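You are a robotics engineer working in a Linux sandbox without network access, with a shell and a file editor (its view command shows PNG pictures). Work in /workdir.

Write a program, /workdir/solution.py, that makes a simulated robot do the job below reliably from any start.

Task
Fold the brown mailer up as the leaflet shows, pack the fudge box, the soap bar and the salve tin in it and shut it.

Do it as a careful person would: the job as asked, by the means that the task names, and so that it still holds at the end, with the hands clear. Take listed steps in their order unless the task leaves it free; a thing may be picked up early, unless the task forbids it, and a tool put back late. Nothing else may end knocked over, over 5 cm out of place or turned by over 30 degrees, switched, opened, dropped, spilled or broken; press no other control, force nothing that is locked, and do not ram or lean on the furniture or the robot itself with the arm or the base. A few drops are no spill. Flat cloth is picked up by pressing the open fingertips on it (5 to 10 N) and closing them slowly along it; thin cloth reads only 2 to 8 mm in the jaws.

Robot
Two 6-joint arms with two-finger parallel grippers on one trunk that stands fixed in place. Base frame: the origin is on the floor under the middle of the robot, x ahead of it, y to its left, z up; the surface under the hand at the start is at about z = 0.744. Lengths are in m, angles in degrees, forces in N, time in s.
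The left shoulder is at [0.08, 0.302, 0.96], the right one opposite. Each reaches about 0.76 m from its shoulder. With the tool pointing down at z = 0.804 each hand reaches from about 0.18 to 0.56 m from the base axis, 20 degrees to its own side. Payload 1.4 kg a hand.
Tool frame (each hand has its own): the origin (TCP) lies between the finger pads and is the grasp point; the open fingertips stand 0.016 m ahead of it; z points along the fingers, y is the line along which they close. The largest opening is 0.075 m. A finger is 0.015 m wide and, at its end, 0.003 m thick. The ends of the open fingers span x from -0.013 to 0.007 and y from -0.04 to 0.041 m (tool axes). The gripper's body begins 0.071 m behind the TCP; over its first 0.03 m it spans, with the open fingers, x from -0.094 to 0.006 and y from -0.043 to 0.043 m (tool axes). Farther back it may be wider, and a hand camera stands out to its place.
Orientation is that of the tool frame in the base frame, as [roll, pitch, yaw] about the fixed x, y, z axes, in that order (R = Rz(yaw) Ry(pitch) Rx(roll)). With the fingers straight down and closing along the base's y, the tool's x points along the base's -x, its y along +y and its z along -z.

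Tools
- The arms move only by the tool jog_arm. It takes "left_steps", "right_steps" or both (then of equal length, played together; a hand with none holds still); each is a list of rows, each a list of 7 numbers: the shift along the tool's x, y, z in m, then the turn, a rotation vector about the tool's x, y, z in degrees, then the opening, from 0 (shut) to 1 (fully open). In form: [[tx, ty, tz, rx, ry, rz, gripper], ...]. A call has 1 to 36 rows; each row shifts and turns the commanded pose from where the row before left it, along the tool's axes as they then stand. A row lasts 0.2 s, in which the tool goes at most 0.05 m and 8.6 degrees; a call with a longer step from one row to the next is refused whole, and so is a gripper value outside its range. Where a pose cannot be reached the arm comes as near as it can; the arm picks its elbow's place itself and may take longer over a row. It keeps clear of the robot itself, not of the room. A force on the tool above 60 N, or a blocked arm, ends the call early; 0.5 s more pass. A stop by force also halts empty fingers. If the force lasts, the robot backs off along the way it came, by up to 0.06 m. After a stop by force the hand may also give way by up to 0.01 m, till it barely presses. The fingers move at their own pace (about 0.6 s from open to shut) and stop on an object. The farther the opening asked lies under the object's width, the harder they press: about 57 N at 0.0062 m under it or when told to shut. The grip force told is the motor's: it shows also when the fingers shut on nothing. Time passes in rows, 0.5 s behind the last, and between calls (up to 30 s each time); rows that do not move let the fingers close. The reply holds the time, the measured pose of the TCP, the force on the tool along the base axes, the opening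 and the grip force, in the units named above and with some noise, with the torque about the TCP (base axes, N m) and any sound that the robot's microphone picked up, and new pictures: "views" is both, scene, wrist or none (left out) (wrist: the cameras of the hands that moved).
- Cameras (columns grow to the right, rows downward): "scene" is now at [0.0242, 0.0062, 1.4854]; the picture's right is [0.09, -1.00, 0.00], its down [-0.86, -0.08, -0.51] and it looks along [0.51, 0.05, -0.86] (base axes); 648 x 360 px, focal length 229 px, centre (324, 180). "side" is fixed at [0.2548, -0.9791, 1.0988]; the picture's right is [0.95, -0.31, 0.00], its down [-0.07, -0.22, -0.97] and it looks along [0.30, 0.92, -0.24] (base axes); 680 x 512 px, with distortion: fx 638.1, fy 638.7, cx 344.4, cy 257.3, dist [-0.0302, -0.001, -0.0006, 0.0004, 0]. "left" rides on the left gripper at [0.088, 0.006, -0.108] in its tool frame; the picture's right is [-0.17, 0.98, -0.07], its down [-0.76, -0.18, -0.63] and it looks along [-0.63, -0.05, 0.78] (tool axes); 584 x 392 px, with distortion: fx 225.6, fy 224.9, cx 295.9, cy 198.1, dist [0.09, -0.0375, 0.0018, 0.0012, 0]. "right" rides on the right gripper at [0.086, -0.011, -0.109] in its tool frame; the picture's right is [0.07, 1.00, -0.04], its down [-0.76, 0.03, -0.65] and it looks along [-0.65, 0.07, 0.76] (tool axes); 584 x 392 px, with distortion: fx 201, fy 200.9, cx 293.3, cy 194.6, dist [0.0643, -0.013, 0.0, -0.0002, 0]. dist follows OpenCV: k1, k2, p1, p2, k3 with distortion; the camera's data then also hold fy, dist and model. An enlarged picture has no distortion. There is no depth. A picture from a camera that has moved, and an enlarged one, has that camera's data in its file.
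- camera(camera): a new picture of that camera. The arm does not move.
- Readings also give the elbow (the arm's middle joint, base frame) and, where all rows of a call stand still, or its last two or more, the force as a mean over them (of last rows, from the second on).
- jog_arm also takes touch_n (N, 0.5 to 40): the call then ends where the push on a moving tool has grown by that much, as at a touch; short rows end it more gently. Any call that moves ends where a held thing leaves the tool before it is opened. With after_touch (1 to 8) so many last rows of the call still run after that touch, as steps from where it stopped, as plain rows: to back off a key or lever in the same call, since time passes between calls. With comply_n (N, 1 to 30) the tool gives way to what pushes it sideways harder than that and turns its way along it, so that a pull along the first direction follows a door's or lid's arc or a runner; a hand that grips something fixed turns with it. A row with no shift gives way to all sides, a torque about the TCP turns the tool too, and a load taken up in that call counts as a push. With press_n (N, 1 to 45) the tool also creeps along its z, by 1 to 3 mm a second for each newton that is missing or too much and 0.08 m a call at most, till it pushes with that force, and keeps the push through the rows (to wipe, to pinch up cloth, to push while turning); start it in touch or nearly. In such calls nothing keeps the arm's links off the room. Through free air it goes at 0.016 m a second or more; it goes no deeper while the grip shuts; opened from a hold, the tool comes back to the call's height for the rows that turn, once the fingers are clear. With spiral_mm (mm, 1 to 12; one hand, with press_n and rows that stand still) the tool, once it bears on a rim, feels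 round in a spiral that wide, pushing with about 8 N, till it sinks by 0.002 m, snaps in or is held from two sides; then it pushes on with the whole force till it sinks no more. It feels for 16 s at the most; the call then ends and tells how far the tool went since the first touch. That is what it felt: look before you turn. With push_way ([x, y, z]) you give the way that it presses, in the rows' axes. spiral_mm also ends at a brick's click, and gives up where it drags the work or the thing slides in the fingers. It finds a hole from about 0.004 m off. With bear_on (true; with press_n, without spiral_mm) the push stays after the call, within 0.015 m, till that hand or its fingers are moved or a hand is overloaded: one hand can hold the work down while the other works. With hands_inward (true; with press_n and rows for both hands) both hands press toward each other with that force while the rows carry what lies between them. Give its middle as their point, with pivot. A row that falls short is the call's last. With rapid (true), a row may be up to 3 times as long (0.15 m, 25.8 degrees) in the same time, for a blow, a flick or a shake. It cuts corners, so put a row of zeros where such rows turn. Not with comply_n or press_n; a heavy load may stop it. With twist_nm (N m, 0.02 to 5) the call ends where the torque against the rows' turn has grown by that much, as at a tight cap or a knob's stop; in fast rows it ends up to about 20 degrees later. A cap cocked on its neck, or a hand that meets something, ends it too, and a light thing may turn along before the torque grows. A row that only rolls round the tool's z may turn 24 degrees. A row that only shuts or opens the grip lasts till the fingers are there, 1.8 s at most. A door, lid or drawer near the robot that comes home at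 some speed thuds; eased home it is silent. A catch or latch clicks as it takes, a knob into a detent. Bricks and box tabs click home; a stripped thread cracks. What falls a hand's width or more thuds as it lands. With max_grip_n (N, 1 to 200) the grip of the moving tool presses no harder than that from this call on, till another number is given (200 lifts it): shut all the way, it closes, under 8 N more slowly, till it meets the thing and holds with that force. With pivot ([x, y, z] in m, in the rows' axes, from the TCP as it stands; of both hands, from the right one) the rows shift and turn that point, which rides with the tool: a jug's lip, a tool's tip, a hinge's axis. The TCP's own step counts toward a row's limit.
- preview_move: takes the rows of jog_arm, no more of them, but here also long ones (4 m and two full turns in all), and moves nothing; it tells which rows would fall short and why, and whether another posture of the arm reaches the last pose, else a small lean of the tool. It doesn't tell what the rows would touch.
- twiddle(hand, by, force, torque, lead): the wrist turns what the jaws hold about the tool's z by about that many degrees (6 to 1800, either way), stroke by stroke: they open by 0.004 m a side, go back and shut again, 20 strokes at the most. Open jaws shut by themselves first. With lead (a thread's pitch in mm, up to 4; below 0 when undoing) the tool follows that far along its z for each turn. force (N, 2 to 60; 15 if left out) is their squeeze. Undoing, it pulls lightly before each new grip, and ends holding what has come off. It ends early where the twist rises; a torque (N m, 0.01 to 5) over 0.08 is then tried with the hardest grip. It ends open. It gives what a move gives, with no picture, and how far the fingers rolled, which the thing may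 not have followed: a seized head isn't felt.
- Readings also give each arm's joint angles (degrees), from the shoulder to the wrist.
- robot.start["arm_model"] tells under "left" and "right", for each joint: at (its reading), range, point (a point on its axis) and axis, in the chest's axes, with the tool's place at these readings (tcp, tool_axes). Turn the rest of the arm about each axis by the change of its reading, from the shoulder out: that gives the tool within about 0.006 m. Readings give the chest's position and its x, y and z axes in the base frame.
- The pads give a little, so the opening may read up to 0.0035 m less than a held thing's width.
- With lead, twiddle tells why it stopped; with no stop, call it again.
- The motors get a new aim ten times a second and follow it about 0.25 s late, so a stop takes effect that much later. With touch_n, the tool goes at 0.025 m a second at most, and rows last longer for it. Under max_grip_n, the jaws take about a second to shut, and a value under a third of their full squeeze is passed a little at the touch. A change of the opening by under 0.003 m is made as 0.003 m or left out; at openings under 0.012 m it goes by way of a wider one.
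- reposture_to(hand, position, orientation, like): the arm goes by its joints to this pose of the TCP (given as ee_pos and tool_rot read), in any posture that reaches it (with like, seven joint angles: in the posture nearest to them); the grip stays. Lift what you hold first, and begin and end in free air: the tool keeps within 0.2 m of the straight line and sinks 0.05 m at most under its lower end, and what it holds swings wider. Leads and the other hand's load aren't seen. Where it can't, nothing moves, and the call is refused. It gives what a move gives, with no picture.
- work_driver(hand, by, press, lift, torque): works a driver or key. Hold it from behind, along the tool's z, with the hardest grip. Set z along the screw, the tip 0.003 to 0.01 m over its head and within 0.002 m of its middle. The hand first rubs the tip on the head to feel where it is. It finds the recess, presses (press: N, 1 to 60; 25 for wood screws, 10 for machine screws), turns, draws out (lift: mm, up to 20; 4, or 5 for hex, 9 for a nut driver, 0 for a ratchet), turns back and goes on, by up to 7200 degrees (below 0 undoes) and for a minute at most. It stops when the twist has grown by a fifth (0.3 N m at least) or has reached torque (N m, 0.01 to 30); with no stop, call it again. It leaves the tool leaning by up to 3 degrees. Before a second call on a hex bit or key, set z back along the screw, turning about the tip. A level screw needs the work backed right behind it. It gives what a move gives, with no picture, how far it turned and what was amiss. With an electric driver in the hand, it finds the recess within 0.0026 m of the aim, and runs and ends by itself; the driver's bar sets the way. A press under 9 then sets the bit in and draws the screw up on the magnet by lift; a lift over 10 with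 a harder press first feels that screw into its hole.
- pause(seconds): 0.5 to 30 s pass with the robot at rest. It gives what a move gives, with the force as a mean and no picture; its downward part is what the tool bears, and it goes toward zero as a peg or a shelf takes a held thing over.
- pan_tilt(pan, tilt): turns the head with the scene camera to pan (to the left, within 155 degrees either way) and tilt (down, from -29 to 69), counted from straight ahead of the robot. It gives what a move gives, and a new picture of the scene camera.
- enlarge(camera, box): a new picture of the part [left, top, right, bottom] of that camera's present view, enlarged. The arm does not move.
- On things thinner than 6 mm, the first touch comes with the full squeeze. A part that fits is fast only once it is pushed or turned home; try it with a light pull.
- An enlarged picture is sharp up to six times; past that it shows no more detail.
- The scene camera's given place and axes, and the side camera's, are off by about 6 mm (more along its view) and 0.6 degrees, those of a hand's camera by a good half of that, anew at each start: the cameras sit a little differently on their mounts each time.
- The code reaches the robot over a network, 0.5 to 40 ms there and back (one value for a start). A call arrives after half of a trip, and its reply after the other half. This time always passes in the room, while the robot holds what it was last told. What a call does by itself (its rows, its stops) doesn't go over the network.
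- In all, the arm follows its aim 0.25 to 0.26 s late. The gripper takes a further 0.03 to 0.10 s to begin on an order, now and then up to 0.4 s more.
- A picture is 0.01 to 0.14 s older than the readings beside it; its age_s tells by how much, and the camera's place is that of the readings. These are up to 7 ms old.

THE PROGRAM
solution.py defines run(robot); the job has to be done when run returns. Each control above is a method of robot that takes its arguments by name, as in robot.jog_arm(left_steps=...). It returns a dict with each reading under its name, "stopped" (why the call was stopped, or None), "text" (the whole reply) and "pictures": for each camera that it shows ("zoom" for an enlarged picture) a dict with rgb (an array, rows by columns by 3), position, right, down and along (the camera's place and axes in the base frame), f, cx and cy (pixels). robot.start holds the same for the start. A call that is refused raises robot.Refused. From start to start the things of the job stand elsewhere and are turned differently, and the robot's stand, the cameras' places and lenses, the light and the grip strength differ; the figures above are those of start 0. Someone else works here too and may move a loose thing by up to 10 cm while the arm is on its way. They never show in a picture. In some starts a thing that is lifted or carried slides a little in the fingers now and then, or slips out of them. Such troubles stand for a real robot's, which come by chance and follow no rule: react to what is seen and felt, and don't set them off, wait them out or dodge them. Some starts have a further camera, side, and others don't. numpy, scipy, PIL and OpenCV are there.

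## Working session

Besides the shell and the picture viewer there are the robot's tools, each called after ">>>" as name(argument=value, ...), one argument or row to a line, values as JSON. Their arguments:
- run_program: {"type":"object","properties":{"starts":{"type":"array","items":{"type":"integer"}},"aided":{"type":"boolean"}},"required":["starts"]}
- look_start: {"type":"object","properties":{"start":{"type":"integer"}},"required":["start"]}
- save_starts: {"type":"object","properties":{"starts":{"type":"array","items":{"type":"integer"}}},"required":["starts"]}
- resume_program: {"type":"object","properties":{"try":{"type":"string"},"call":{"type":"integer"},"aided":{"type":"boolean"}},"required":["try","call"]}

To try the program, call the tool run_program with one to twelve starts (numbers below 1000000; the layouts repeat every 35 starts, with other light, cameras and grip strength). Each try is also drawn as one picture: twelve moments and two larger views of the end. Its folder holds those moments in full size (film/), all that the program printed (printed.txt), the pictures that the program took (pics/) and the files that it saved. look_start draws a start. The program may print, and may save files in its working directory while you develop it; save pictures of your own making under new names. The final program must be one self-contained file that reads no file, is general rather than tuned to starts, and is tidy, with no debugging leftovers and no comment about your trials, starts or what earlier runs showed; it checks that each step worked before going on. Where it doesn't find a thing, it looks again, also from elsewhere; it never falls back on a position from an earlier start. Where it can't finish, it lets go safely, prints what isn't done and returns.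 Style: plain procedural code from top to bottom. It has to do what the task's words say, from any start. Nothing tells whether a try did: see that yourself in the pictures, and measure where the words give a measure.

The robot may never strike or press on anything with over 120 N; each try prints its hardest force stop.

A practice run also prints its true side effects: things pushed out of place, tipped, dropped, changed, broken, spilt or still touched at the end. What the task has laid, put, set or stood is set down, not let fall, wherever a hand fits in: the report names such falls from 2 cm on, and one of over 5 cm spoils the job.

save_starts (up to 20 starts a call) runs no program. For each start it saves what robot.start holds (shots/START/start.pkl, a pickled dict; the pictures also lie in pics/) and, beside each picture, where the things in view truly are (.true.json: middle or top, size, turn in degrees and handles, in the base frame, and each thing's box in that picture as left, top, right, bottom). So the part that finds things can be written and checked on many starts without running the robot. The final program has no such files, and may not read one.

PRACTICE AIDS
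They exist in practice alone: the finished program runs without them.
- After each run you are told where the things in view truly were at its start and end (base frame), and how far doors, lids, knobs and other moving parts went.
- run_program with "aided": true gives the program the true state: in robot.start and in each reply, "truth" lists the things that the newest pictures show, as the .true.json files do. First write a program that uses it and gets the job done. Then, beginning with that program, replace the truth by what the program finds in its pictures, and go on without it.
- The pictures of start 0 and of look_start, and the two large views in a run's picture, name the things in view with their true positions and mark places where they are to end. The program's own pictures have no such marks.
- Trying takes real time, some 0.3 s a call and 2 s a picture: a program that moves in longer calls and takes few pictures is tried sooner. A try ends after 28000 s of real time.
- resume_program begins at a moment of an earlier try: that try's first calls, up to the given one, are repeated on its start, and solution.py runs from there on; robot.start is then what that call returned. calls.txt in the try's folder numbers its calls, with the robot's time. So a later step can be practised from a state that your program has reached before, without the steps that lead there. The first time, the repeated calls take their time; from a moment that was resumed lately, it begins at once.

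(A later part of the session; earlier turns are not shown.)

View /workdir/pics/m.png

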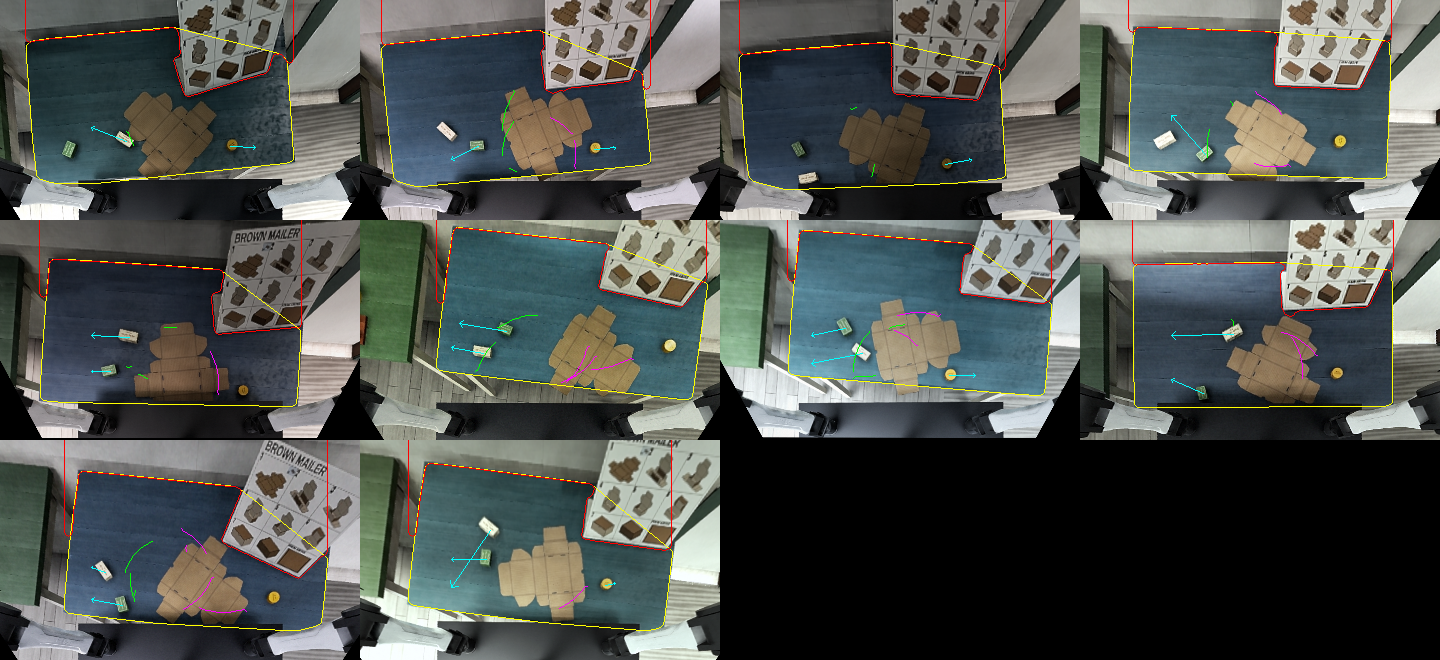

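```bash
cd /workdir && ls && wc -l src/*.py dev/hook.py solution.py && cat solution.py && cat dev/hook.py
```

```text
dev
pics
runs
shots
solution.py
src
start0
  289 src/a_base.py
  294 src/b_model.py
  145 src/c_items.py
  248 src/d_lay.py
  211 src/e_walls.py
   76 src/f_sides.py
   91 src/h_lid.py
   82 dev/hook.py
    4 solution.py
 1440 total
exec(open('/workdir/dev/hook.py').read())
def run(robot):
    load(robot); DEV['trace']=0
    tuck_in('right'); let_go(*HANDS); call('pause',seconds=10); cheat()
# dev harness: exec'd by the dev solution.py
import glob,pickle,time,os,traceback
for _f in sorted(glob.glob('/workdir/src/*.py')): exec(compile(open(_f).read(),_f,'exec'))
np.set_printoptions(precision=4,suppress=True,linewidth=170)
DEV={'n':0,'truth':{},'t0':time.time()}
_call=call
def short(n): return n.replace('brown mailer ','').replace('brown mailer','floor').replace('lid wing','wing').replace('tuck flap','tuck')
def call(name,**kw):
    r=_call(name,**kw); DEV['n']+=1; DEV['last']=r
    DEV['truth'].update({short(t['name']):t for t in r.get('truth') or []})
    if name in('jog_arm','pause'):
        odd=[l for l in r['text'].split('\n') if not l.startswith(('t:','left_','right_','chest','head','left joints','right joints'))]
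        if odd or r['stopped']: print(DEV['n'],'NOTE',str(odd)[:230],r['stopped'])
    return r
def true_folds(): return {k:v['now'] for k,v in DEV['truth'].items() if 'now' in v}
def abbr(d): return ' '.join(''.join(w[0] for w in k.split())+f'={v:.0f}' for k,v in d.items() if abs(v)>0.9)
def truth(tag=''):
    call('camera',camera='scene'); b=DEV['truth'].get('floor')
    print(DEV['n'],tag,f"t={state['reply']['t']:.0f}",(b['centre'],b['yaw'],b['tilt']) if b else '',abbr(true_folds()))
def where(hand,tag=''):
    a=state[hand]['aim']; T=tool_pose(hand); Mi=inverse(state['mailer']); r=state['reply']
    p=carry(Mi@T,a['part'])*1000
    print(DEV['n'],tag,hand,'at',np.round(p,1),'err',np.round(p-carry(Mi@a['pose'],a['part'])*1000,1),'F',np.round(-Mi[:3,:3]@r.get(hand+'_mean force',r[hand+'_force']),1),'gap',round(opening(hand)*1000,1),'q',np.round(true_angles(hand,T)))
def side(point=(0,0,40),radius=0.16,cam='side'):
    pic=DEV['cams'].get(cam) if cam=='side' else state['scene']
    if pic is None: return
    P=carry(state['mailer'],mm(*point)); C=camera_pose(pic); size=np.array(pic['rgb'].shape[1::-1])
    half=size*np.clip(pic['f']*radius/carry(inverse(C),P)[2]/size[1],1/12,1/2); m=np.clip(pixels(pic,C,P),half,size-half)
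    return call('enlarge',camera=cam,box=[int(round(v)) for v in (*(m-half),*(m+half))])
def save(tag):
    pickle.dump(({k:v for k,v in state.items() if k!='robot'},DEV),open(f"S_{tag}.pkl",'wb')); print('SAVED',tag,'at call',DEV['n'],f"t={state['reply']['t']:.0f} real={time.time()-DEV['t0']:.0f}")
def load(robot):
    """find the saved state that this resume starts from"""
    s=robot.start
    for f in sorted(glob.glob('/workdir/runs/*/S_*.pkl'),reverse=True):
        a,b=pickle.load(open(f,'rb')); r=a['reply']
        if abs(r['t']-s['t'])<0.3 and all(np.abs(np.array(r[h+'_ee_pos'])-s[h+'_ee_pos']).max()<0.001 for h in HANDS):
            state.clear(); state.update(carrying=False,clicks=0,goods={}); state.update(a,robot=robot); DEV.update(b,t0=time.time()); print('resumed',f); return
    raise SystemExit('no saved state for t=%s'%s['t'])
def begin(robot):
    DEV['cams']=robot.start['pictures']; take_over(robot)
def mark(tag):
    call('pause',seconds=0.5); save(tag)
_lb=locate_blank
def locate_blank():
    _lb(); M=state['mailer']; print(DEV['n'],'blank',np.round(M[:2,3]*1000),round(heading(M[:,0]),1),end=' | ')
_fa=fit_arm
def fit_arm(hand,s):
    a=_fa(hand,s); e=np.array([np.concatenate(offset(true_pose(hand,q,a),c@inverse(m@a['mount']))) for q,m,c in s]); print(hand,len(s),'rms',np.round(e.std(0)[:3]*1000,1)); return a
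_mv=move
def move(paths,*a,**k):
    r=_mv(paths,*a,**k)
    if DEV.get('trace'):
        for h in paths:
            if DEV['trace'] in (1,h): where(h)
    return r
def eye(hand,part,radius=0.012):
    pic=DEV['cams'][hand]; mount=DEV.setdefault('mount'+hand,None)
    if mount is None:
        pic=call('camera',camera=hand)['pictures'][hand]; mount=DEV['mount'+hand]=inverse(read_pose(hand))@camera_pose(pic)
    size=np.array(pic['rgb'].shape[1::-1]); half=size*np.clip(pic['f']*radius/carry(inverse(mount),part)[2]/size[1],1/16,1/2); m=np.clip(pixels(pic,mount,part),half,size-half)
    return call('enlarge',camera=hand,box=[int(round(v)) for v in (*(m-half),*(m+half))])
def true_place():
    """mailer pose from the true middles of the flat panels (truth frame)"""
    call('camera',camera='scene'); T=DEV['truth']; fo=true_folds(); P=panel_poses(np.eye(4),fo); seen=[short(t['name']) for t in DEV['last']['truth']]
    a=[];b=[]
    for n in seen:
        if n in PANELS:
            o=PANELS[n]['outline']; c=(o.min(0)+o.max(0))/2
            a.append(carry(P[n],c)); b.append(T[n]['centre'])
    a=np.array(a);b=np.array(b); A=a-a.mean(0);B=b-b.mean(0); yaw=np.degrees(np.arctan2((A[:,0]*B[:,1]-A[:,1]*B[:,0]).sum(),(A[:,:2]*B[:,:2]).sum()))
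    R=turn(Z,yaw); return pose(b.mean(0)-R@a.mean(0),R)
def cheat():
    T=true_place()
    if 'world' not in DEV: DEV['world']=state['mailer']@inverse(T)
    M=DEV['world']@T; M[2,3]=state['table']; d=inverse(state['mailer'])@M; state['mailer']=M; state['folds']=true_folds()
    print(DEV['n'],f"t={state['reply']['t']:.0f} cheat: moved",np.round(d[:2,3]*1000,1),round(heading(d[:,0]),1),abbr(state['folds']))
def some(*keys):
    if 'side' in DEV['cams']: call('camera',camera='side')
    call('camera',camera='scene'); f=true_folds(); print('    ',' '.join(''.join(w[0] for w in k.split())+f'={v:.0f}' for k,v in f.items() if any(q in k for q in keys)))
def look(h): where(h); side((ACROSS[h]*90,0,80),0.14); some(h,'t wall','k wall','lid')
def look2(h): where(h); side((0,0,110),0.17); some('lid','tuck','wing','k wall')
```

```bash
cd /workdir && cat src/a_base.py src/b_model.py
```

```text
"""Fold the brown mailer, pack the fudge box, the soap bar and the salve tin in it, and shut it.

Poses are 4 x 4 matrices in metres. Places on the mailer are given in millimetres in its own frame: the origin
lies on the table under the middle of its floor, y points to the lid and z up.
"""
import re

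import cv2
import numpy as np
from scipy.optimize import least_squares
from scipy.spatial.transform import Rotation

X, Y, Z = np.eye(3)
HANDS = ('left', 'right')
SIDE = {'left': 1.0, 'right': -1.0}
OTHER = {'left': 'right', 'right': 'left'}
state = {}


# ---------------------------------------------------------------- geometry

def mm(*values):
    return np.array(values, float) / 1000


def unit(v):
    v = np.asarray(v, float)
    return v / np.linalg.norm(v, axis=-1, keepdims=True)


def sin(degrees):
    return np.sin(np.radians(degrees))


def cos(degrees):
    return np.cos(np.radians(degrees))


def wrap(degrees):
    return (degrees + 180) % 360 - 180


def heading(v):
    return np.degrees(np.arctan2(v[1], v[0]))


def turn(axis, degrees):
    return cv2.Rodrigues(unit(axis) * np.radians(degrees))[0]


def pose(place=(0, 0, 0), axes=np.eye(3)):
    T = np.eye(4)
    T[:3, :3], T[:3, 3] = axes, place
    return T


def nudge(v):
    """The pose made of a shift and a rotation vector."""
    return pose(v[:3], cv2.Rodrigues(np.array(v[3:], float))[0])


def inverse(T):
    return pose(-T[:3, :3].T @ T[:3, 3], T[:3, :3].T)


def carry(T, points):
    return np.asarray(points, float) @ T[:3, :3].T + T[:3, 3]


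def about(point, axis, degrees):
    R = turn(axis, degrees)
    return pose(point - R @ point, R)


def axes(z, x=None, y=None):
    """Axes with the given z, and x or y as near as may be to the given one."""
    z = unit(z)
    x = np.cross(y, z) if x is None else np.asarray(x, float)
    x = unit(x - z * (z @ x))
    return np.c_[x, np.cross(z, x), z]


def offset(A, B):
    """The shift and the rotation vector that lead from pose A to pose B."""
    return B[:3, 3] - A[:3, 3], Rotation.from_matrix(B[:3, :3] @ A[:3, :3].T).as_rotvec()


def between(A, B, share):
    shift, spin = offset(A, B)
    return pose(A[:3, 3] + share * shift, cv2.Rodrigues(share * spin)[0] @ A[:3, :3])


def require(condition, trouble):
    if not condition:
        raise RuntimeError(trouble)


# ---------------------------------------------------------------- the arms

LOWEST = np.array([-148, -88, 20, -88, 2, -118.0])
HIGHEST = np.array([173, 118, 175, 88, 178, 118.0])
STIFFNESS = np.array([80, 80, 80, 10, 10, 10.0])    # of the joints' servos, N m / rad
FLEX = 0.08                                         # what the links give, as a share of what the servos give
STICTION = np.array([0.2, 0.4, 0.3, 0.27, 0.23, 0.24])
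TIP = mm(-3, 0, 16)
HAND_CORNERS = mm(*[(x, s * y, z) for s in (-1, 1) for x, y, z in (
    (-10, 40, 16), (4, 40, 16), (-100, 45, -46), (-94, 48, -87), (6, 48, -57), (108, 25, -115), (80, 25, -92))])


def links(hand, q):
    """The frames of the six joints and of the tool."""
    s = SIDE[hand]
    T, frames = np.eye(4), []
    for place, axis, angle in (((0.06, 0.3 * s, 0.96), Z, -s * q[0]), ((0.02, 0, 0), Y, q[1]),
                               ((0, 0, 0.264), Y, q[2] - 90), ((0.245, 0, 0.06), Y, q[3] - 90),
                               ((0, 0, -0.074), X, s * (q[4] - 90)), ((0, 0, 0), Z, s * q[5]),
                               ((-0.044, 0, -0.1663), Y, 180)):
        T = T @ pose(place, turn(axis, angle))
        frames.append(T)
    return frames


def joint_angles(hand, T):
    """The joint angles of an ideal arm for a tool pose; a pose that is too far gives a straight elbow."""
    s = SIDE[hand]
    x, z = T[:3, 0], T[:3, 2]
    wrist = T[:3, 3] - 0.1663 * z - 0.044 * x - (0.06, 0.3 * s, 0.96)
    out = unit(wrist * (1, 1, 0))
    across = np.cross(Z, out)
    link = unit(z - across * (across @ z))
    end = wrist - 0.074 * link - 0.02 * out
    upper, fore = 0.264, np.hypot(0.245, 0.06)
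    bend = np.arccos(np.clip((end @ end - upper ** 2 - fore ** 2) / (2 * upper * fore), -1, 1))
    shoulder = np.arctan2(end @ out, end[2]) - np.arctan2(fore * np.sin(bend), upper + fore * np.cos(bend))
    elbow = bend + np.arctan2(0.06, 0.245)
    pitch = np.arctan2(link @ out, link[2]) - shoulder - elbow
    unrolled = np.cross(across, link)
    roll = -s * np.arctan2(np.cross(unrolled, x) @ z, unrolled @ x)
    return wrap(np.degrees([-s * np.arctan2(out[1], out[0]), shoulder, elbow, pitch,
                            np.pi / 2 + s * np.arcsin(across @ z), roll]))


def torques(hand, frames, point, force):
    """The joint torques that a force at a point on the hand makes."""
    s = SIDE[hand]
    spindles = [F[:3, :3] @ a for F, a in zip(frames, (-s * Z, Y, Y, Y, s * X, s * Z))]
    levers = [point - F[:3, 3] for F in frames[:6]]
    return (np.cross(levers, force) * spindles).sum(1)


def sag(hand, q):
    frames = links(hand, q)
    return FLEX * np.degrees(torques(hand, frames, carry(frames[5], mm(0, 0, -25)), -14 * Z) / STIFFNESS)


def true_pose(hand, q, arm):
    """Where the tool is when the joints read q, given the arm's calibration."""
    return arm['base'] @ links(hand, q + arm['zeros'] + sag(hand, q))[-1]


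def true_angles(hand, T):
    return joint_angles(hand, inverse(state[hand]['base']) @ T)


def leeway(hand, T):
    """The room that a tool pose leaves: degrees to the nearest joint limit, or mm to the robot's own stand."""
    q = true_angles(hand, T) - state[hand]['zeros']
    frames = links(hand, q)
    balls = np.r_[carry(frames[-1], mm((0, 0, 0), (88, 0, -108), (-44, 0, -75), (-44, 0, -166))), [frames[3][:3, 3]]]
    clear = 1000 * np.linalg.norm(np.maximum(balls[:, ::2] - (0.145, 0.825), 0), axis=1) - (35, 42, 62, 62, 35)
    return min((q - LOWEST).min(), (HIGHEST - q).min(), clear.min())


def read_pose(hand):
    reply = state['reply']
    return pose(reply[hand + '_ee_pos'], Rotation.from_euler('xyz', reply[hand + '_tool_rot'], True).as_matrix())


def tool_pose(hand):
    return true_pose(hand, joint_angles(hand, read_pose(hand)), state[hand])


def opening(hand):
    return state['reply'][hand + '_opening']


def tool_at(point, R, part=TIP):
    """The tool pose with axes R that puts a part of the hand on a point."""
    return pose(point - R @ part, R)


# ---------------------------------------------------------------- moving

def call(name, **arguments):
    reply = getattr(state['robot'], name)(**arguments)
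    if 'left_ee_pos' in reply:
        state['reply'] = reply
        state['clicks'] += sum(line.count('click') for line in reply['text'].splitlines() if line.startswith('heard'))
    return reply


def stop(T, gap=None, force=(0, 0, 0), part=TIP):
    """A point of a path: the tool pose, the opening in mm, and the force that a part of the hand exerts there."""
    return {'pose': T, 'gap': gap, 'force': np.array(force, float), 'part': part}


def next_row(hand, aim):
    """The jog row to an aim. It leads the soft joints by what their friction and the wanted force take."""
    arm = state[hand]
    q = true_angles(hand, aim['pose'])
    arm['lead'] = np.clip(arm['lead'] + 2 * (q - true_angles(hand, arm['aim']['pose'])), -STICTION, STICTION)
    frames = links(hand, q)
    load = torques(hand, frames, carry(frames[-1], aim['part']), aim['force'])
    q = q - arm['zeros'] - sag(hand, q) + arm['lead'] + (1 + FLEX) * np.degrees(load / STIFFNESS)
    order = links(hand, np.clip(q, LOWEST + 0.5, HIGHEST - 0.5))[-1]
    shift, spin = offset(np.eye(4), inverse(arm['order']) @ order)
    arm['order'], arm['aim'] = order, aim
    return [float(v) for v in (*shift, *np.degrees(spin), np.clip(aim['gap'] / 75, 0, 1))]


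def settle(hand):
    """Order an arm to stay where it is, so that the pose from which its next rows count is known."""
    reply = state['reply']
    state[hand].update(order=read_pose(hand), aim=stop(tool_pose(hand), 1000 * opening(hand)), lead=np.zeros(6))
    call('reposture_to', hand=hand, position=reply[hand + '_ee_pos'], orientation=reply[hand + '_tool_rot'],
         like=reply[hand + '_joint angles'])


def move(paths, speed=0.2, spin=40, wait=0, **options):
    """Take one or both hands through their stops, in step. Returns False if the robot ended the move early."""
    aims = {hand: [state[hand]['aim']] for hand in paths}
    for hand, (aim,) in aims.items():
        if not aim['force'].any():
            state[hand]['lead'] += 2 * (true_angles(hand, aim['pose']) - true_angles(hand, tool_pose(hand)))
    for i in range(max(len(path) for path in paths.values())):
        legs = {hand: (aims[hand][-1], path[min(i, len(path) - 1)]) for hand, path in paths.items()}
        seconds = 0.2
        for a, b in legs.values():
            far, wide = np.linalg.norm(offset(a['pose'], b['pose']), axis=1)
            seconds = max(seconds, far / speed, np.degrees(wide) / spin, np.linalg.norm(b['force'] - a['force']) / 30)
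        count = int(np.ceil(seconds / 0.2 - 0.05))
        for hand, (a, b) in legs.items():
            gap = a['gap'] if b['gap'] is None else b['gap']
            for u in np.arange(1, count + 1) / count:
                aims[hand].append(stop(between(a['pose'], b['pose'], u), a['gap'] + u * (gap - a['gap']),
                                       a['force'] + u * (b['force'] - a['force']),
                                       a['part'] if a['force'].any() and not b['force'].any() else b['part']))
    aims = {hand: path[1:] + path[-1:] * round(wait / 0.2) for hand, path in aims.items()}
    while len(aims[next(iter(aims))]):
        rows = {hand + '_steps': [next_row(hand, aim) for aim in path[:36]] for hand, path in aims.items()}
        steps = np.concatenate(list(rows.values()))
        rapid = np.linalg.norm(steps[:, :3], axis=1).max() > 0.049 or np.linalg.norm(steps[:, 3:6], axis=1).max() > 8.5
        reply = call('jog_arm', **rows, **options, **({'rapid': True} if rapid else {}))
        done = 36
        if reply['stopped'] or 'out of reach' in reply['text']:
            for hand in paths:
                settle(hand)
            flap_gave = re.search(r'row (\d+).*held thing left', reply['stopped'] or '')
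            require(flap_gave, 'an arm was stopped on its way')
            if state['carrying']:
                return False
            done = int(flap_gave.group(1))
        aims = {hand: path[done:] or path[-1:] * bool(reply['stopped']) for hand, path in aims.items()}
    return True


def swing(hand, T, floor, gap=None, start=None):
    """Stops along the joints' direct way to a pose, raised where the hand would come below a height."""
    start = state[hand]['aim']['pose'] if start is None else start
    a, b = true_angles(hand, start), true_angles(hand, T)
    path = []
    for u in np.linspace(0, 1, 2 + int(np.abs(b - a).max() / 14))[1:-1]:
        P = state[hand]['base'] @ links(hand, a + u * (b - a))[-1]
        path.append(stop(pose(Z * max(0, floor - carry(P, HAND_CORNERS)[:, 2].min())) @ P, gap))
    return path + [stop(T, gap)]


def park():
    """Both arms swing out of the scene camera's view."""
    move({hand: swing(hand, state[hand]['base'] @ links(hand, [-65, 5, 85, 75, 90, 0])[-1], 0.9, 75)
          for hand in HANDS}, speed=0.5, spin=100)


def take_over(robot):
    state.clear()
    state.update(robot=robot, reply=robot.start, carrying=False, clicks=0, goods={})
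    for hand in HANDS:
        state[hand] = {'base': np.eye(4), 'zeros': np.zeros(6), 'mount': np.eye(4)}
        settle(hand)


# ---------------------------------------------------------------- the mailer

CARD = 0.003
ACROSS = {'left': -1.0, 'right': 1.0}
ALONG = {'front': -1.0, 'back': 1.0}


def cut_panels():
    """The die-cut: for each panel its parent, a point of its crease, the way it points and its outline."""
    def both(half):
        return half + [(-x, y) for x, y in half[::-1]]

    panels = {
        'floor': (None, (0, 0), Y, both([(98.3, -59), (98.3, 59)])),
        'front wall': ('floor', (0, -59), -Y, both([(95.3, -123.6), (95.3, -59)])),
        'back wall': ('floor', (0, 59), Y, both([(95.3, 59), (95.3, 124)])),
        'lid': ('back wall', (0, 124), Y, both([(87.3, 124), (87.3, 238.6)])),
        'tuck': ('lid', (0, 238.6), Y, both([(82.5, 238.6), (82.5, 277.6), (79.6, 286.4), (72.2, 293.8), (63.4, 296.7)])),
    }
    for side, s in ACROSS.items():
        ear = [(95.3, 62.3), (146, 62.3), (150, 66.3), (150, 106), (125, 119.5), (95.3, 121.7)]
        for name, parent, crease, outline in (
                ('front ear', 'front wall', 95.3, [(x, -y) for x, y in ear[::-1]]),
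                ('back ear', 'back wall', 95.3, ear),
                ('outer wall', 'floor', 98.3, [(98.3, -60.3), (163.3, -60.3), (163.3, 60.3), (98.3, 60.3)]),
                ('wall top', side + ' outer wall', 163.3, [(163.3, -56), (170.2, -56), (170.2, 56), (163.3, 56)]),
                ('inner wall', side + ' wall top', 170.2, [(170.2, -55.7), (233, -53), (233, 53), (170.2, 55.7)]),
                ('front tab', side + ' inner wall', 233, [(233, -41.5), (236, -41.5), (236, -20.5), (233, -20.5)]),
                ('back tab', side + ' inner wall', 233, [(233, 20.5), (236, 20.5), (236, 41.5), (233, 41.5)]),
                ('wing', 'lid', 87.3, [(87.3, 126.5), (95, 128), (105, 132), (115, 139), (125, 149), (135, 162),
                                       (143, 175), (143, 211.5), (87.3, 231.3)])):
            panels[side + ' ' + name] = (parent, (s * crease, 0), s * X, [(s * x, y) for x, y in outline][::int(s)])
    return {name: {'parent': parent, 'crease': mm(*crease, 1.5), 'axis': np.cross(way, Z),
                   'outline': mm(*[(x, y, 1.5) for x, y in outline])}
            for name, (parent, crease, way, outline) in panels.items()}


PANELS = cut_panels()


def within(name, points, margin=0.0):
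    """Which points of the flat blank's plane lie in a panel."""
    corners = PANELS[name]['outline']
    outward = unit(np.cross(np.roll(corners, -1, 0) - corners, Z))
    return (points @ outward.T - (corners * outward).sum(1) < margin).all(-1)


def cut_edges():
    """Points along the cut edges of the flat blank, their outward directions and their panels."""
    points, outward, owners = [], [], []
    for name, panel in PANELS.items():
        for a, b in zip(panel['outline'], np.roll(panel['outline'], -1, 0)):
            count = int(np.linalg.norm(b - a) / 0.005)
            points += [a + (b - a) * (i + 0.5) / count for i in range(count)]
            outward += [unit(np.cross(b - a, Z))] * count
            owners += [name] * count
    points, outward, owners = np.array(points), np.array(outward), np.array(owners)
    crease = np.any([within(name, points + 0.001 * outward) for name in PANELS], 0)
    notch = np.linalg.norm(points - mm(0, -123.6, 1.5), axis=1) < 0.012
    return points[~crease & ~notch], outward[~crease & ~notch], owners[~crease & ~notch]


EDGE_POINTS, EDGE_OUTWARD, EDGE_OWNERS = cut_edges()


def panel_poses(place, folds):
    """For each panel, the pose that carries it from the flat blank to where it is now."""
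    poses = {None: place}
    for name, panel in PANELS.items():
        poses[name] = poses[panel['parent']]
        if folds.get(name):
            poses[name] = poses[name] @ about(panel['crease'], panel['axis'], folds[name])
    return poses


# ---------------------------------------------------------------- seeing

def camera_pose(picture):
    return pose(picture['position'], axes(picture['along'], x=picture['right']))


def pixels(picture, camera, points):
    seen = carry(inverse(camera), points)
    x, y = seen[..., 0] / np.maximum(seen[..., 2], 0.001), seen[..., 1] / np.maximum(seen[..., 2], 0.001)
    if picture.get('dist') is not None:
        k1, k2, p1, p2, k3 = picture['dist']
        x, y = np.clip(x, -5, 5), np.clip(y, -5, 5)
        r = np.minimum(x * x + y * y, 3)
        x, y = x * k + 2 * p1 * x * y + p2 * (r + 2 * x * x), y * k + p1 * (r + 2 * y * y) + 2 * p2 * x * y
    return np.stack([picture['f'] * x + picture['cx'], picture.get('fy', picture['f']) * y + picture['cy']], -1)


def balanced(rgb):
    """A picture with so much of its colour cast taken off that its bluest part, the table, is plainly blue."""
    small = cv2.resize(rgb, (80, 50), interpolation=cv2.INTER_AREA).reshape(-1, 3) + 4.0
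    small = small[small[:, 2] >= np.percentile(small[:, 2], 20)]
    bluest = np.percentile(np.log(small[:, 0] / small[:, 2]), 8)
    return (rgb * np.exp((bluest - np.clip(bluest, -0.55, -0.36)) * np.array([-0.4, 0, 0.6]))).astype(np.float32)


def colours_at(picture, places):
    if 'balanced' not in picture:
        picture['balanced'] = balanced(picture['rgb'])
    return cv2.remap(picture['balanced'], places.astype(np.float32), None, cv2.INTER_LINEAR)


def warmth(rgb):
    """Above 0 on the brown card, below 0 on the blue table."""
    return (rgb[..., 0] - rgb[..., 2]) / (rgb[..., 0] + rgb[..., 2] + 10)


def table_grid(cell):
    x, y = np.meshgrid(np.arange(0, 1.1, cell), np.arange(-0.9, 0.9, cell), indexing='ij')
    return np.stack([x, y, np.full(x.shape, state['table'])], -1)


def scene_picture():
    state['scene'] = call('camera', camera='scene')['pictures']['scene']
    return state['scene'], camera_pose(state['scene']) @ state['head']


def close_up(point, radius):
    """An enlarged scene picture of the ball round a point, and its camera's true pose."""
    scene = state['scene']
    camera = camera_pose(scene) @ state['head']
    size = np.array(scene['rgb'].shape[1::-1])
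    half = size * np.clip(scene['f'] * radius / carry(inverse(camera), point)[2] / size[1], 1 / 12, 1 / 2)
    middle = np.clip(pixels(scene, camera, point), half, size - half)
    box = [int(round(v)) for v in (*(middle - half), *(middle + half))]
    picture = call('enlarge', camera='scene', box=box)['pictures']['zoom']
    return picture, camera @ inverse(camera_pose(scene)) @ camera_pose(picture)


def spot_blank(picture, camera):
    """The flat blank's rough pose, by sliding its shape over a view from above; None if it isn't there."""
    grid = table_grid(0.005)
    view = np.clip(warmth(colours_at(picture, pixels(picture, camera, grid))), -0.15, 0.2)
    x, y = np.meshgrid(np.arange(-56, 57) * 0.005, np.arange(-56, 57) * 0.005, indexing='ij')
    flat = np.stack([x, y + 0.06, 0 * x], -1)
    shape = np.any([within(name, flat, 0.001) for name in PANELS], 0).astype(np.float32)
    rim = shape - 0.7 * cv2.erode(shape, np.ones((11, 11)))
    ring = cv2.dilate(shape, np.ones((11, 11))) - shape
    best, found = 0.15, None
    for yaw in range(0, 360, 3):
        stencil = cv2.warpAffine(rim / rim.sum() - ring / ring.sum(), cv2.getRotationMatrix2D((56, 56), yaw, 1), x.shape)
        score = cv2.filter2D(view, -1, stencil, borderType=cv2.BORDER_CONSTANT)
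        if score.max() > best:
            best = score.max()
            found = pose(grid[np.unravel_index(score.argmax(), score.shape)], turn(Z, yaw)) @ pose(mm(0, -60, 0))
    return found


def blank_outline(picture, camera, place, reach):
    """Points of the flat blank's outline, the way across it in the picture, and where card meets table there."""
    free = ~np.any([within(name, EDGE_POINTS + 0.008 * EDGE_OUTWARD) for name in PANELS], 0)
    points, outward = EDGE_POINTS[free], EDGE_OUTWARD[free]
    camera = inverse(place) @ camera
    points[:, 2] = np.where(((camera[:3, 3] - points) * outward).sum(1) > 0, 0, CARD)
    start = pixels(picture, camera, points)
    across = unit(pixels(picture, camera, points + 0.001 * np.cross(Z, outward)) - start + 1e-9) @ [[0, 1], [-1, 0]]
    steps = np.arange(-reach - 4, reach + 4.1, 0.5)
    rgb = colours_at(picture, start[:, None] + steps[:, None] * across[:, None])
    means = np.lib.stride_tricks.sliding_window_view(warmth(rgb), 8, 1).mean(2)
    inner, outer = means[:, :-8], means[:, 8:]
    score = np.where((inner > 0.05) & (outer < -0.05), inner - outer, 0)
    good = (score.max(1) > 0) & (unit(points - camera[:3, 3]) @ camera[:3, 2] > cos(54))
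    first = score.argmax(1)
    ramp = np.take_along_axis(rgb[..., 0] - rgb[..., 2], first[:, None] + np.arange(16), 1)
    high, low = ramp[:, :3].mean(1, keepdims=True), ramp[:, -3:].mean(1, keepdims=True)
    shift = steps[first + 3] - 0.25 + 0.5 * np.clip((ramp[:, 3:-3] - low) / np.maximum(high - low, 1), 0, 1).sum(1)
    return points[good], across[good], (start + shift[:, None] * across)[good]


def fit_outline(picture, poses, count, reaches):
    """Fit the numbers from which poses() makes the camera's and the flat blank's pose; None if they won't fit."""
    values = np.zeros(count)
    for reach in reaches:
        points, across, found = blank_outline(picture, *poses(values), reach)
        if len(points) < 50:
            return None

        def misses(v):
            camera, place = poses(v)
            return np.r_[((pixels(picture, camera, carry(place, points)) - found) * across).sum(1), 5 * v]

        fit = least_squares(misses, values, loss='soft_l1', f_scale=max(0.4, reach / 10), x_scale=0.02)
        values = fit.x
    return poses(values) if np.median(np.abs(fit.fun)) < 0.6 else None


def locate_blank():
    """Find the flat blank with the scene camera."""
    for _ in range(3):
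        rough = spot_blank(*scene_picture())
        if rough is not None:
            picture, camera = close_up(carry(rough, mm(0, 60, 0)), 0.26)
            fit = fit_outline(picture, lambda v: (camera, rough @ nudge([v[0], v[1], 0, 0, 0, v[2]])), 3, (14, 6, 3))
            if fit is not None:
                state['mailer'] = fit[1]
                return
    require(False, 'the flat mailer cannot be found')


def survey():
    """Find the blank, and from its known shape the table's height and how the scene camera truly sits."""
    state.update(table=0.744, head=np.eye(4), folds={})
    for pan in (0, 20, -20):
        state['scene'] = call('pan_tilt', pan=pan, tilt=60)['pictures']['scene']
        rough = spot_blank(state['scene'], camera_pose(state['scene']))
        if rough is None:
            continue
        picture, told = close_up(carry(rough, mm(0, 60, 0)), 0.26)
        fit = fit_outline(picture, lambda v: (told, rough @ nudge(v)), 6, (16, 8, 3, 3))
        if fit is not None:
            level = pose(fit[1][:3, 3], axes(Z, x=fit[1][:3, 0]))
            head = camera_pose(state['scene'])
            state.update(mailer=level, table=level[2, 3], head=inverse(head) @ level @ inverse(fit[1]) @ head)
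            return
    require(False, 'the flat mailer cannot be found')


# ---------------------------------------------------------------- calibrating the arms on the flat blank

def viewpoints(hand, count):
    """Tool poses that show the blank to the hand camera and differ as much as may be, in a short round."""
    random, poses = np.random.default_rng(0), []
    middle = carry(state['mailer'], mm(0, 60, 0))
    for _ in range(1500):
        pointing = (random.uniform(-0.5, 1.2), -SIDE[hand] * random.uniform(-0.5, 1.4), -1)
        spot = (random.uniform(0.3, 0.52), SIDE[hand] * random.uniform(-0.08, 0.24), 0)
        T = tool_at(spot, axes(pointing, x=(*random.normal(size=2), 0)))
        T[2, 3] += state['table'] + random.uniform(0.08, 0.14) - carry(T, HAND_CORNERS)[:, 2].min()
        lens, sight = carry(T, mm(90, 0, -110)), T[:3, :3] @ unit((-0.35, 0, 0.9))
        if min(lens[0], carry(T, mm(-44, 0, -160))[0]) > 0.24 and sight[2] < -0.55 and leeway(hand, T) > 8:
            poses.append((np.linalg.norm(lens + sight * (middle[2] - lens[2]) / sight[2] - middle), T))
    poses = [T for _, T in sorted(poses, key=lambda entry: entry[0])[:100]]
    angles = np.array([true_angles(hand, T) * (2, 2, 2, 1, 1, 0.6) for T in poses])
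    apart = np.linalg.norm(angles[:, None] - angles, axis=2)
    chosen = [int(angles[:, 5].argmin())]
    while len(chosen) < count:
        chosen.append(int(apart[chosen].min(0).argmax()))
    tour = [chosen.pop(0)]
    while chosen:
        tour.append(chosen.pop(apart[tour[-1], chosen].argmin()))
    return [poses[i] for i in tour]


def fit_arm(hand, sightings):
    """The errors of an arm's base, joint zeros and camera mount that explain where its camera was seen to be."""
    spread = np.array([0.012, 0.008, 0.008] + [0.012] * 3 + [0.1, 1, 1, 3, 2, 3] + [0.003, 0.003, 0.005] + [0.005] * 3)
    foot = pose((0.06, 0.3 * SIDE[hand], 0.96))

    def arm(v):
        v = v * spread
        return {'base': foot @ nudge(v[:6]) @ inverse(foot), 'zeros': v[6:12], 'mount': nudge(v[12:])}

    def misses(v):
        guess = arm(v)
        gaps = [offset(true_pose(hand, q, guess), camera @ inverse(mount @ guess['mount']))
                for q, mount, camera in sightings]
        return np.r_[(np.array(gaps) / [[0.0006], [0.0025]]).ravel(), v]

    fit = least_squares(misses, least_squares(misses, np.zeros(18), ftol=1e-3).x, loss='soft_l1', f_scale=2, ftol=1e-3)
    require(np.median(np.abs(fit.fun)) < 2.5, f'the {hand} arm cannot be calibrated')
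    return arm(fit.x)


def hand_camera(hand):
    """The hand camera's picture in the last reply, and that camera's true pose."""
    picture = state['reply']['pictures'][hand]
    return picture, tool_pose(hand) @ inverse(read_pose(hand)) @ camera_pose(picture) @ state[hand]['mount']


def calibrate(hand):
    """Look at the blank from many sides, and learn from that where the arm truly is."""
    for _ in range(3):
        place, sightings = state['mailer'], []
        for T in viewpoints(hand, 12):
            move({hand: swing(hand, T, state['table'] + 0.08)}, speed=0.4, spin=100, wait=0.4, views='wrist')
            picture = state['reply']['pictures'][hand]
            told = camera_pose(picture)
            fit = fit_outline(picture, lambda v: (told @ nudge(v), place), 6, (45, 30, 15, 6, 3, 3))
            if fit is not None:
                sightings.append((joint_angles(hand, read_pose(hand)), inverse(read_pose(hand)) @ told, fit[0]))
        park()
        locate_blank()
        if len(sightings) >= 7 and np.linalg.norm(offset(place, state['mailer'])[0]) < 0.002:
            state[hand].update(fit_arm(hand, sightings))
            state[hand]['aim'] = stop(true_pose(hand, joint_angles(hand, state[hand]['order']), state[hand]), 75)
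            return
    require(False, f'the {hand} arm cannot be calibrated')
```

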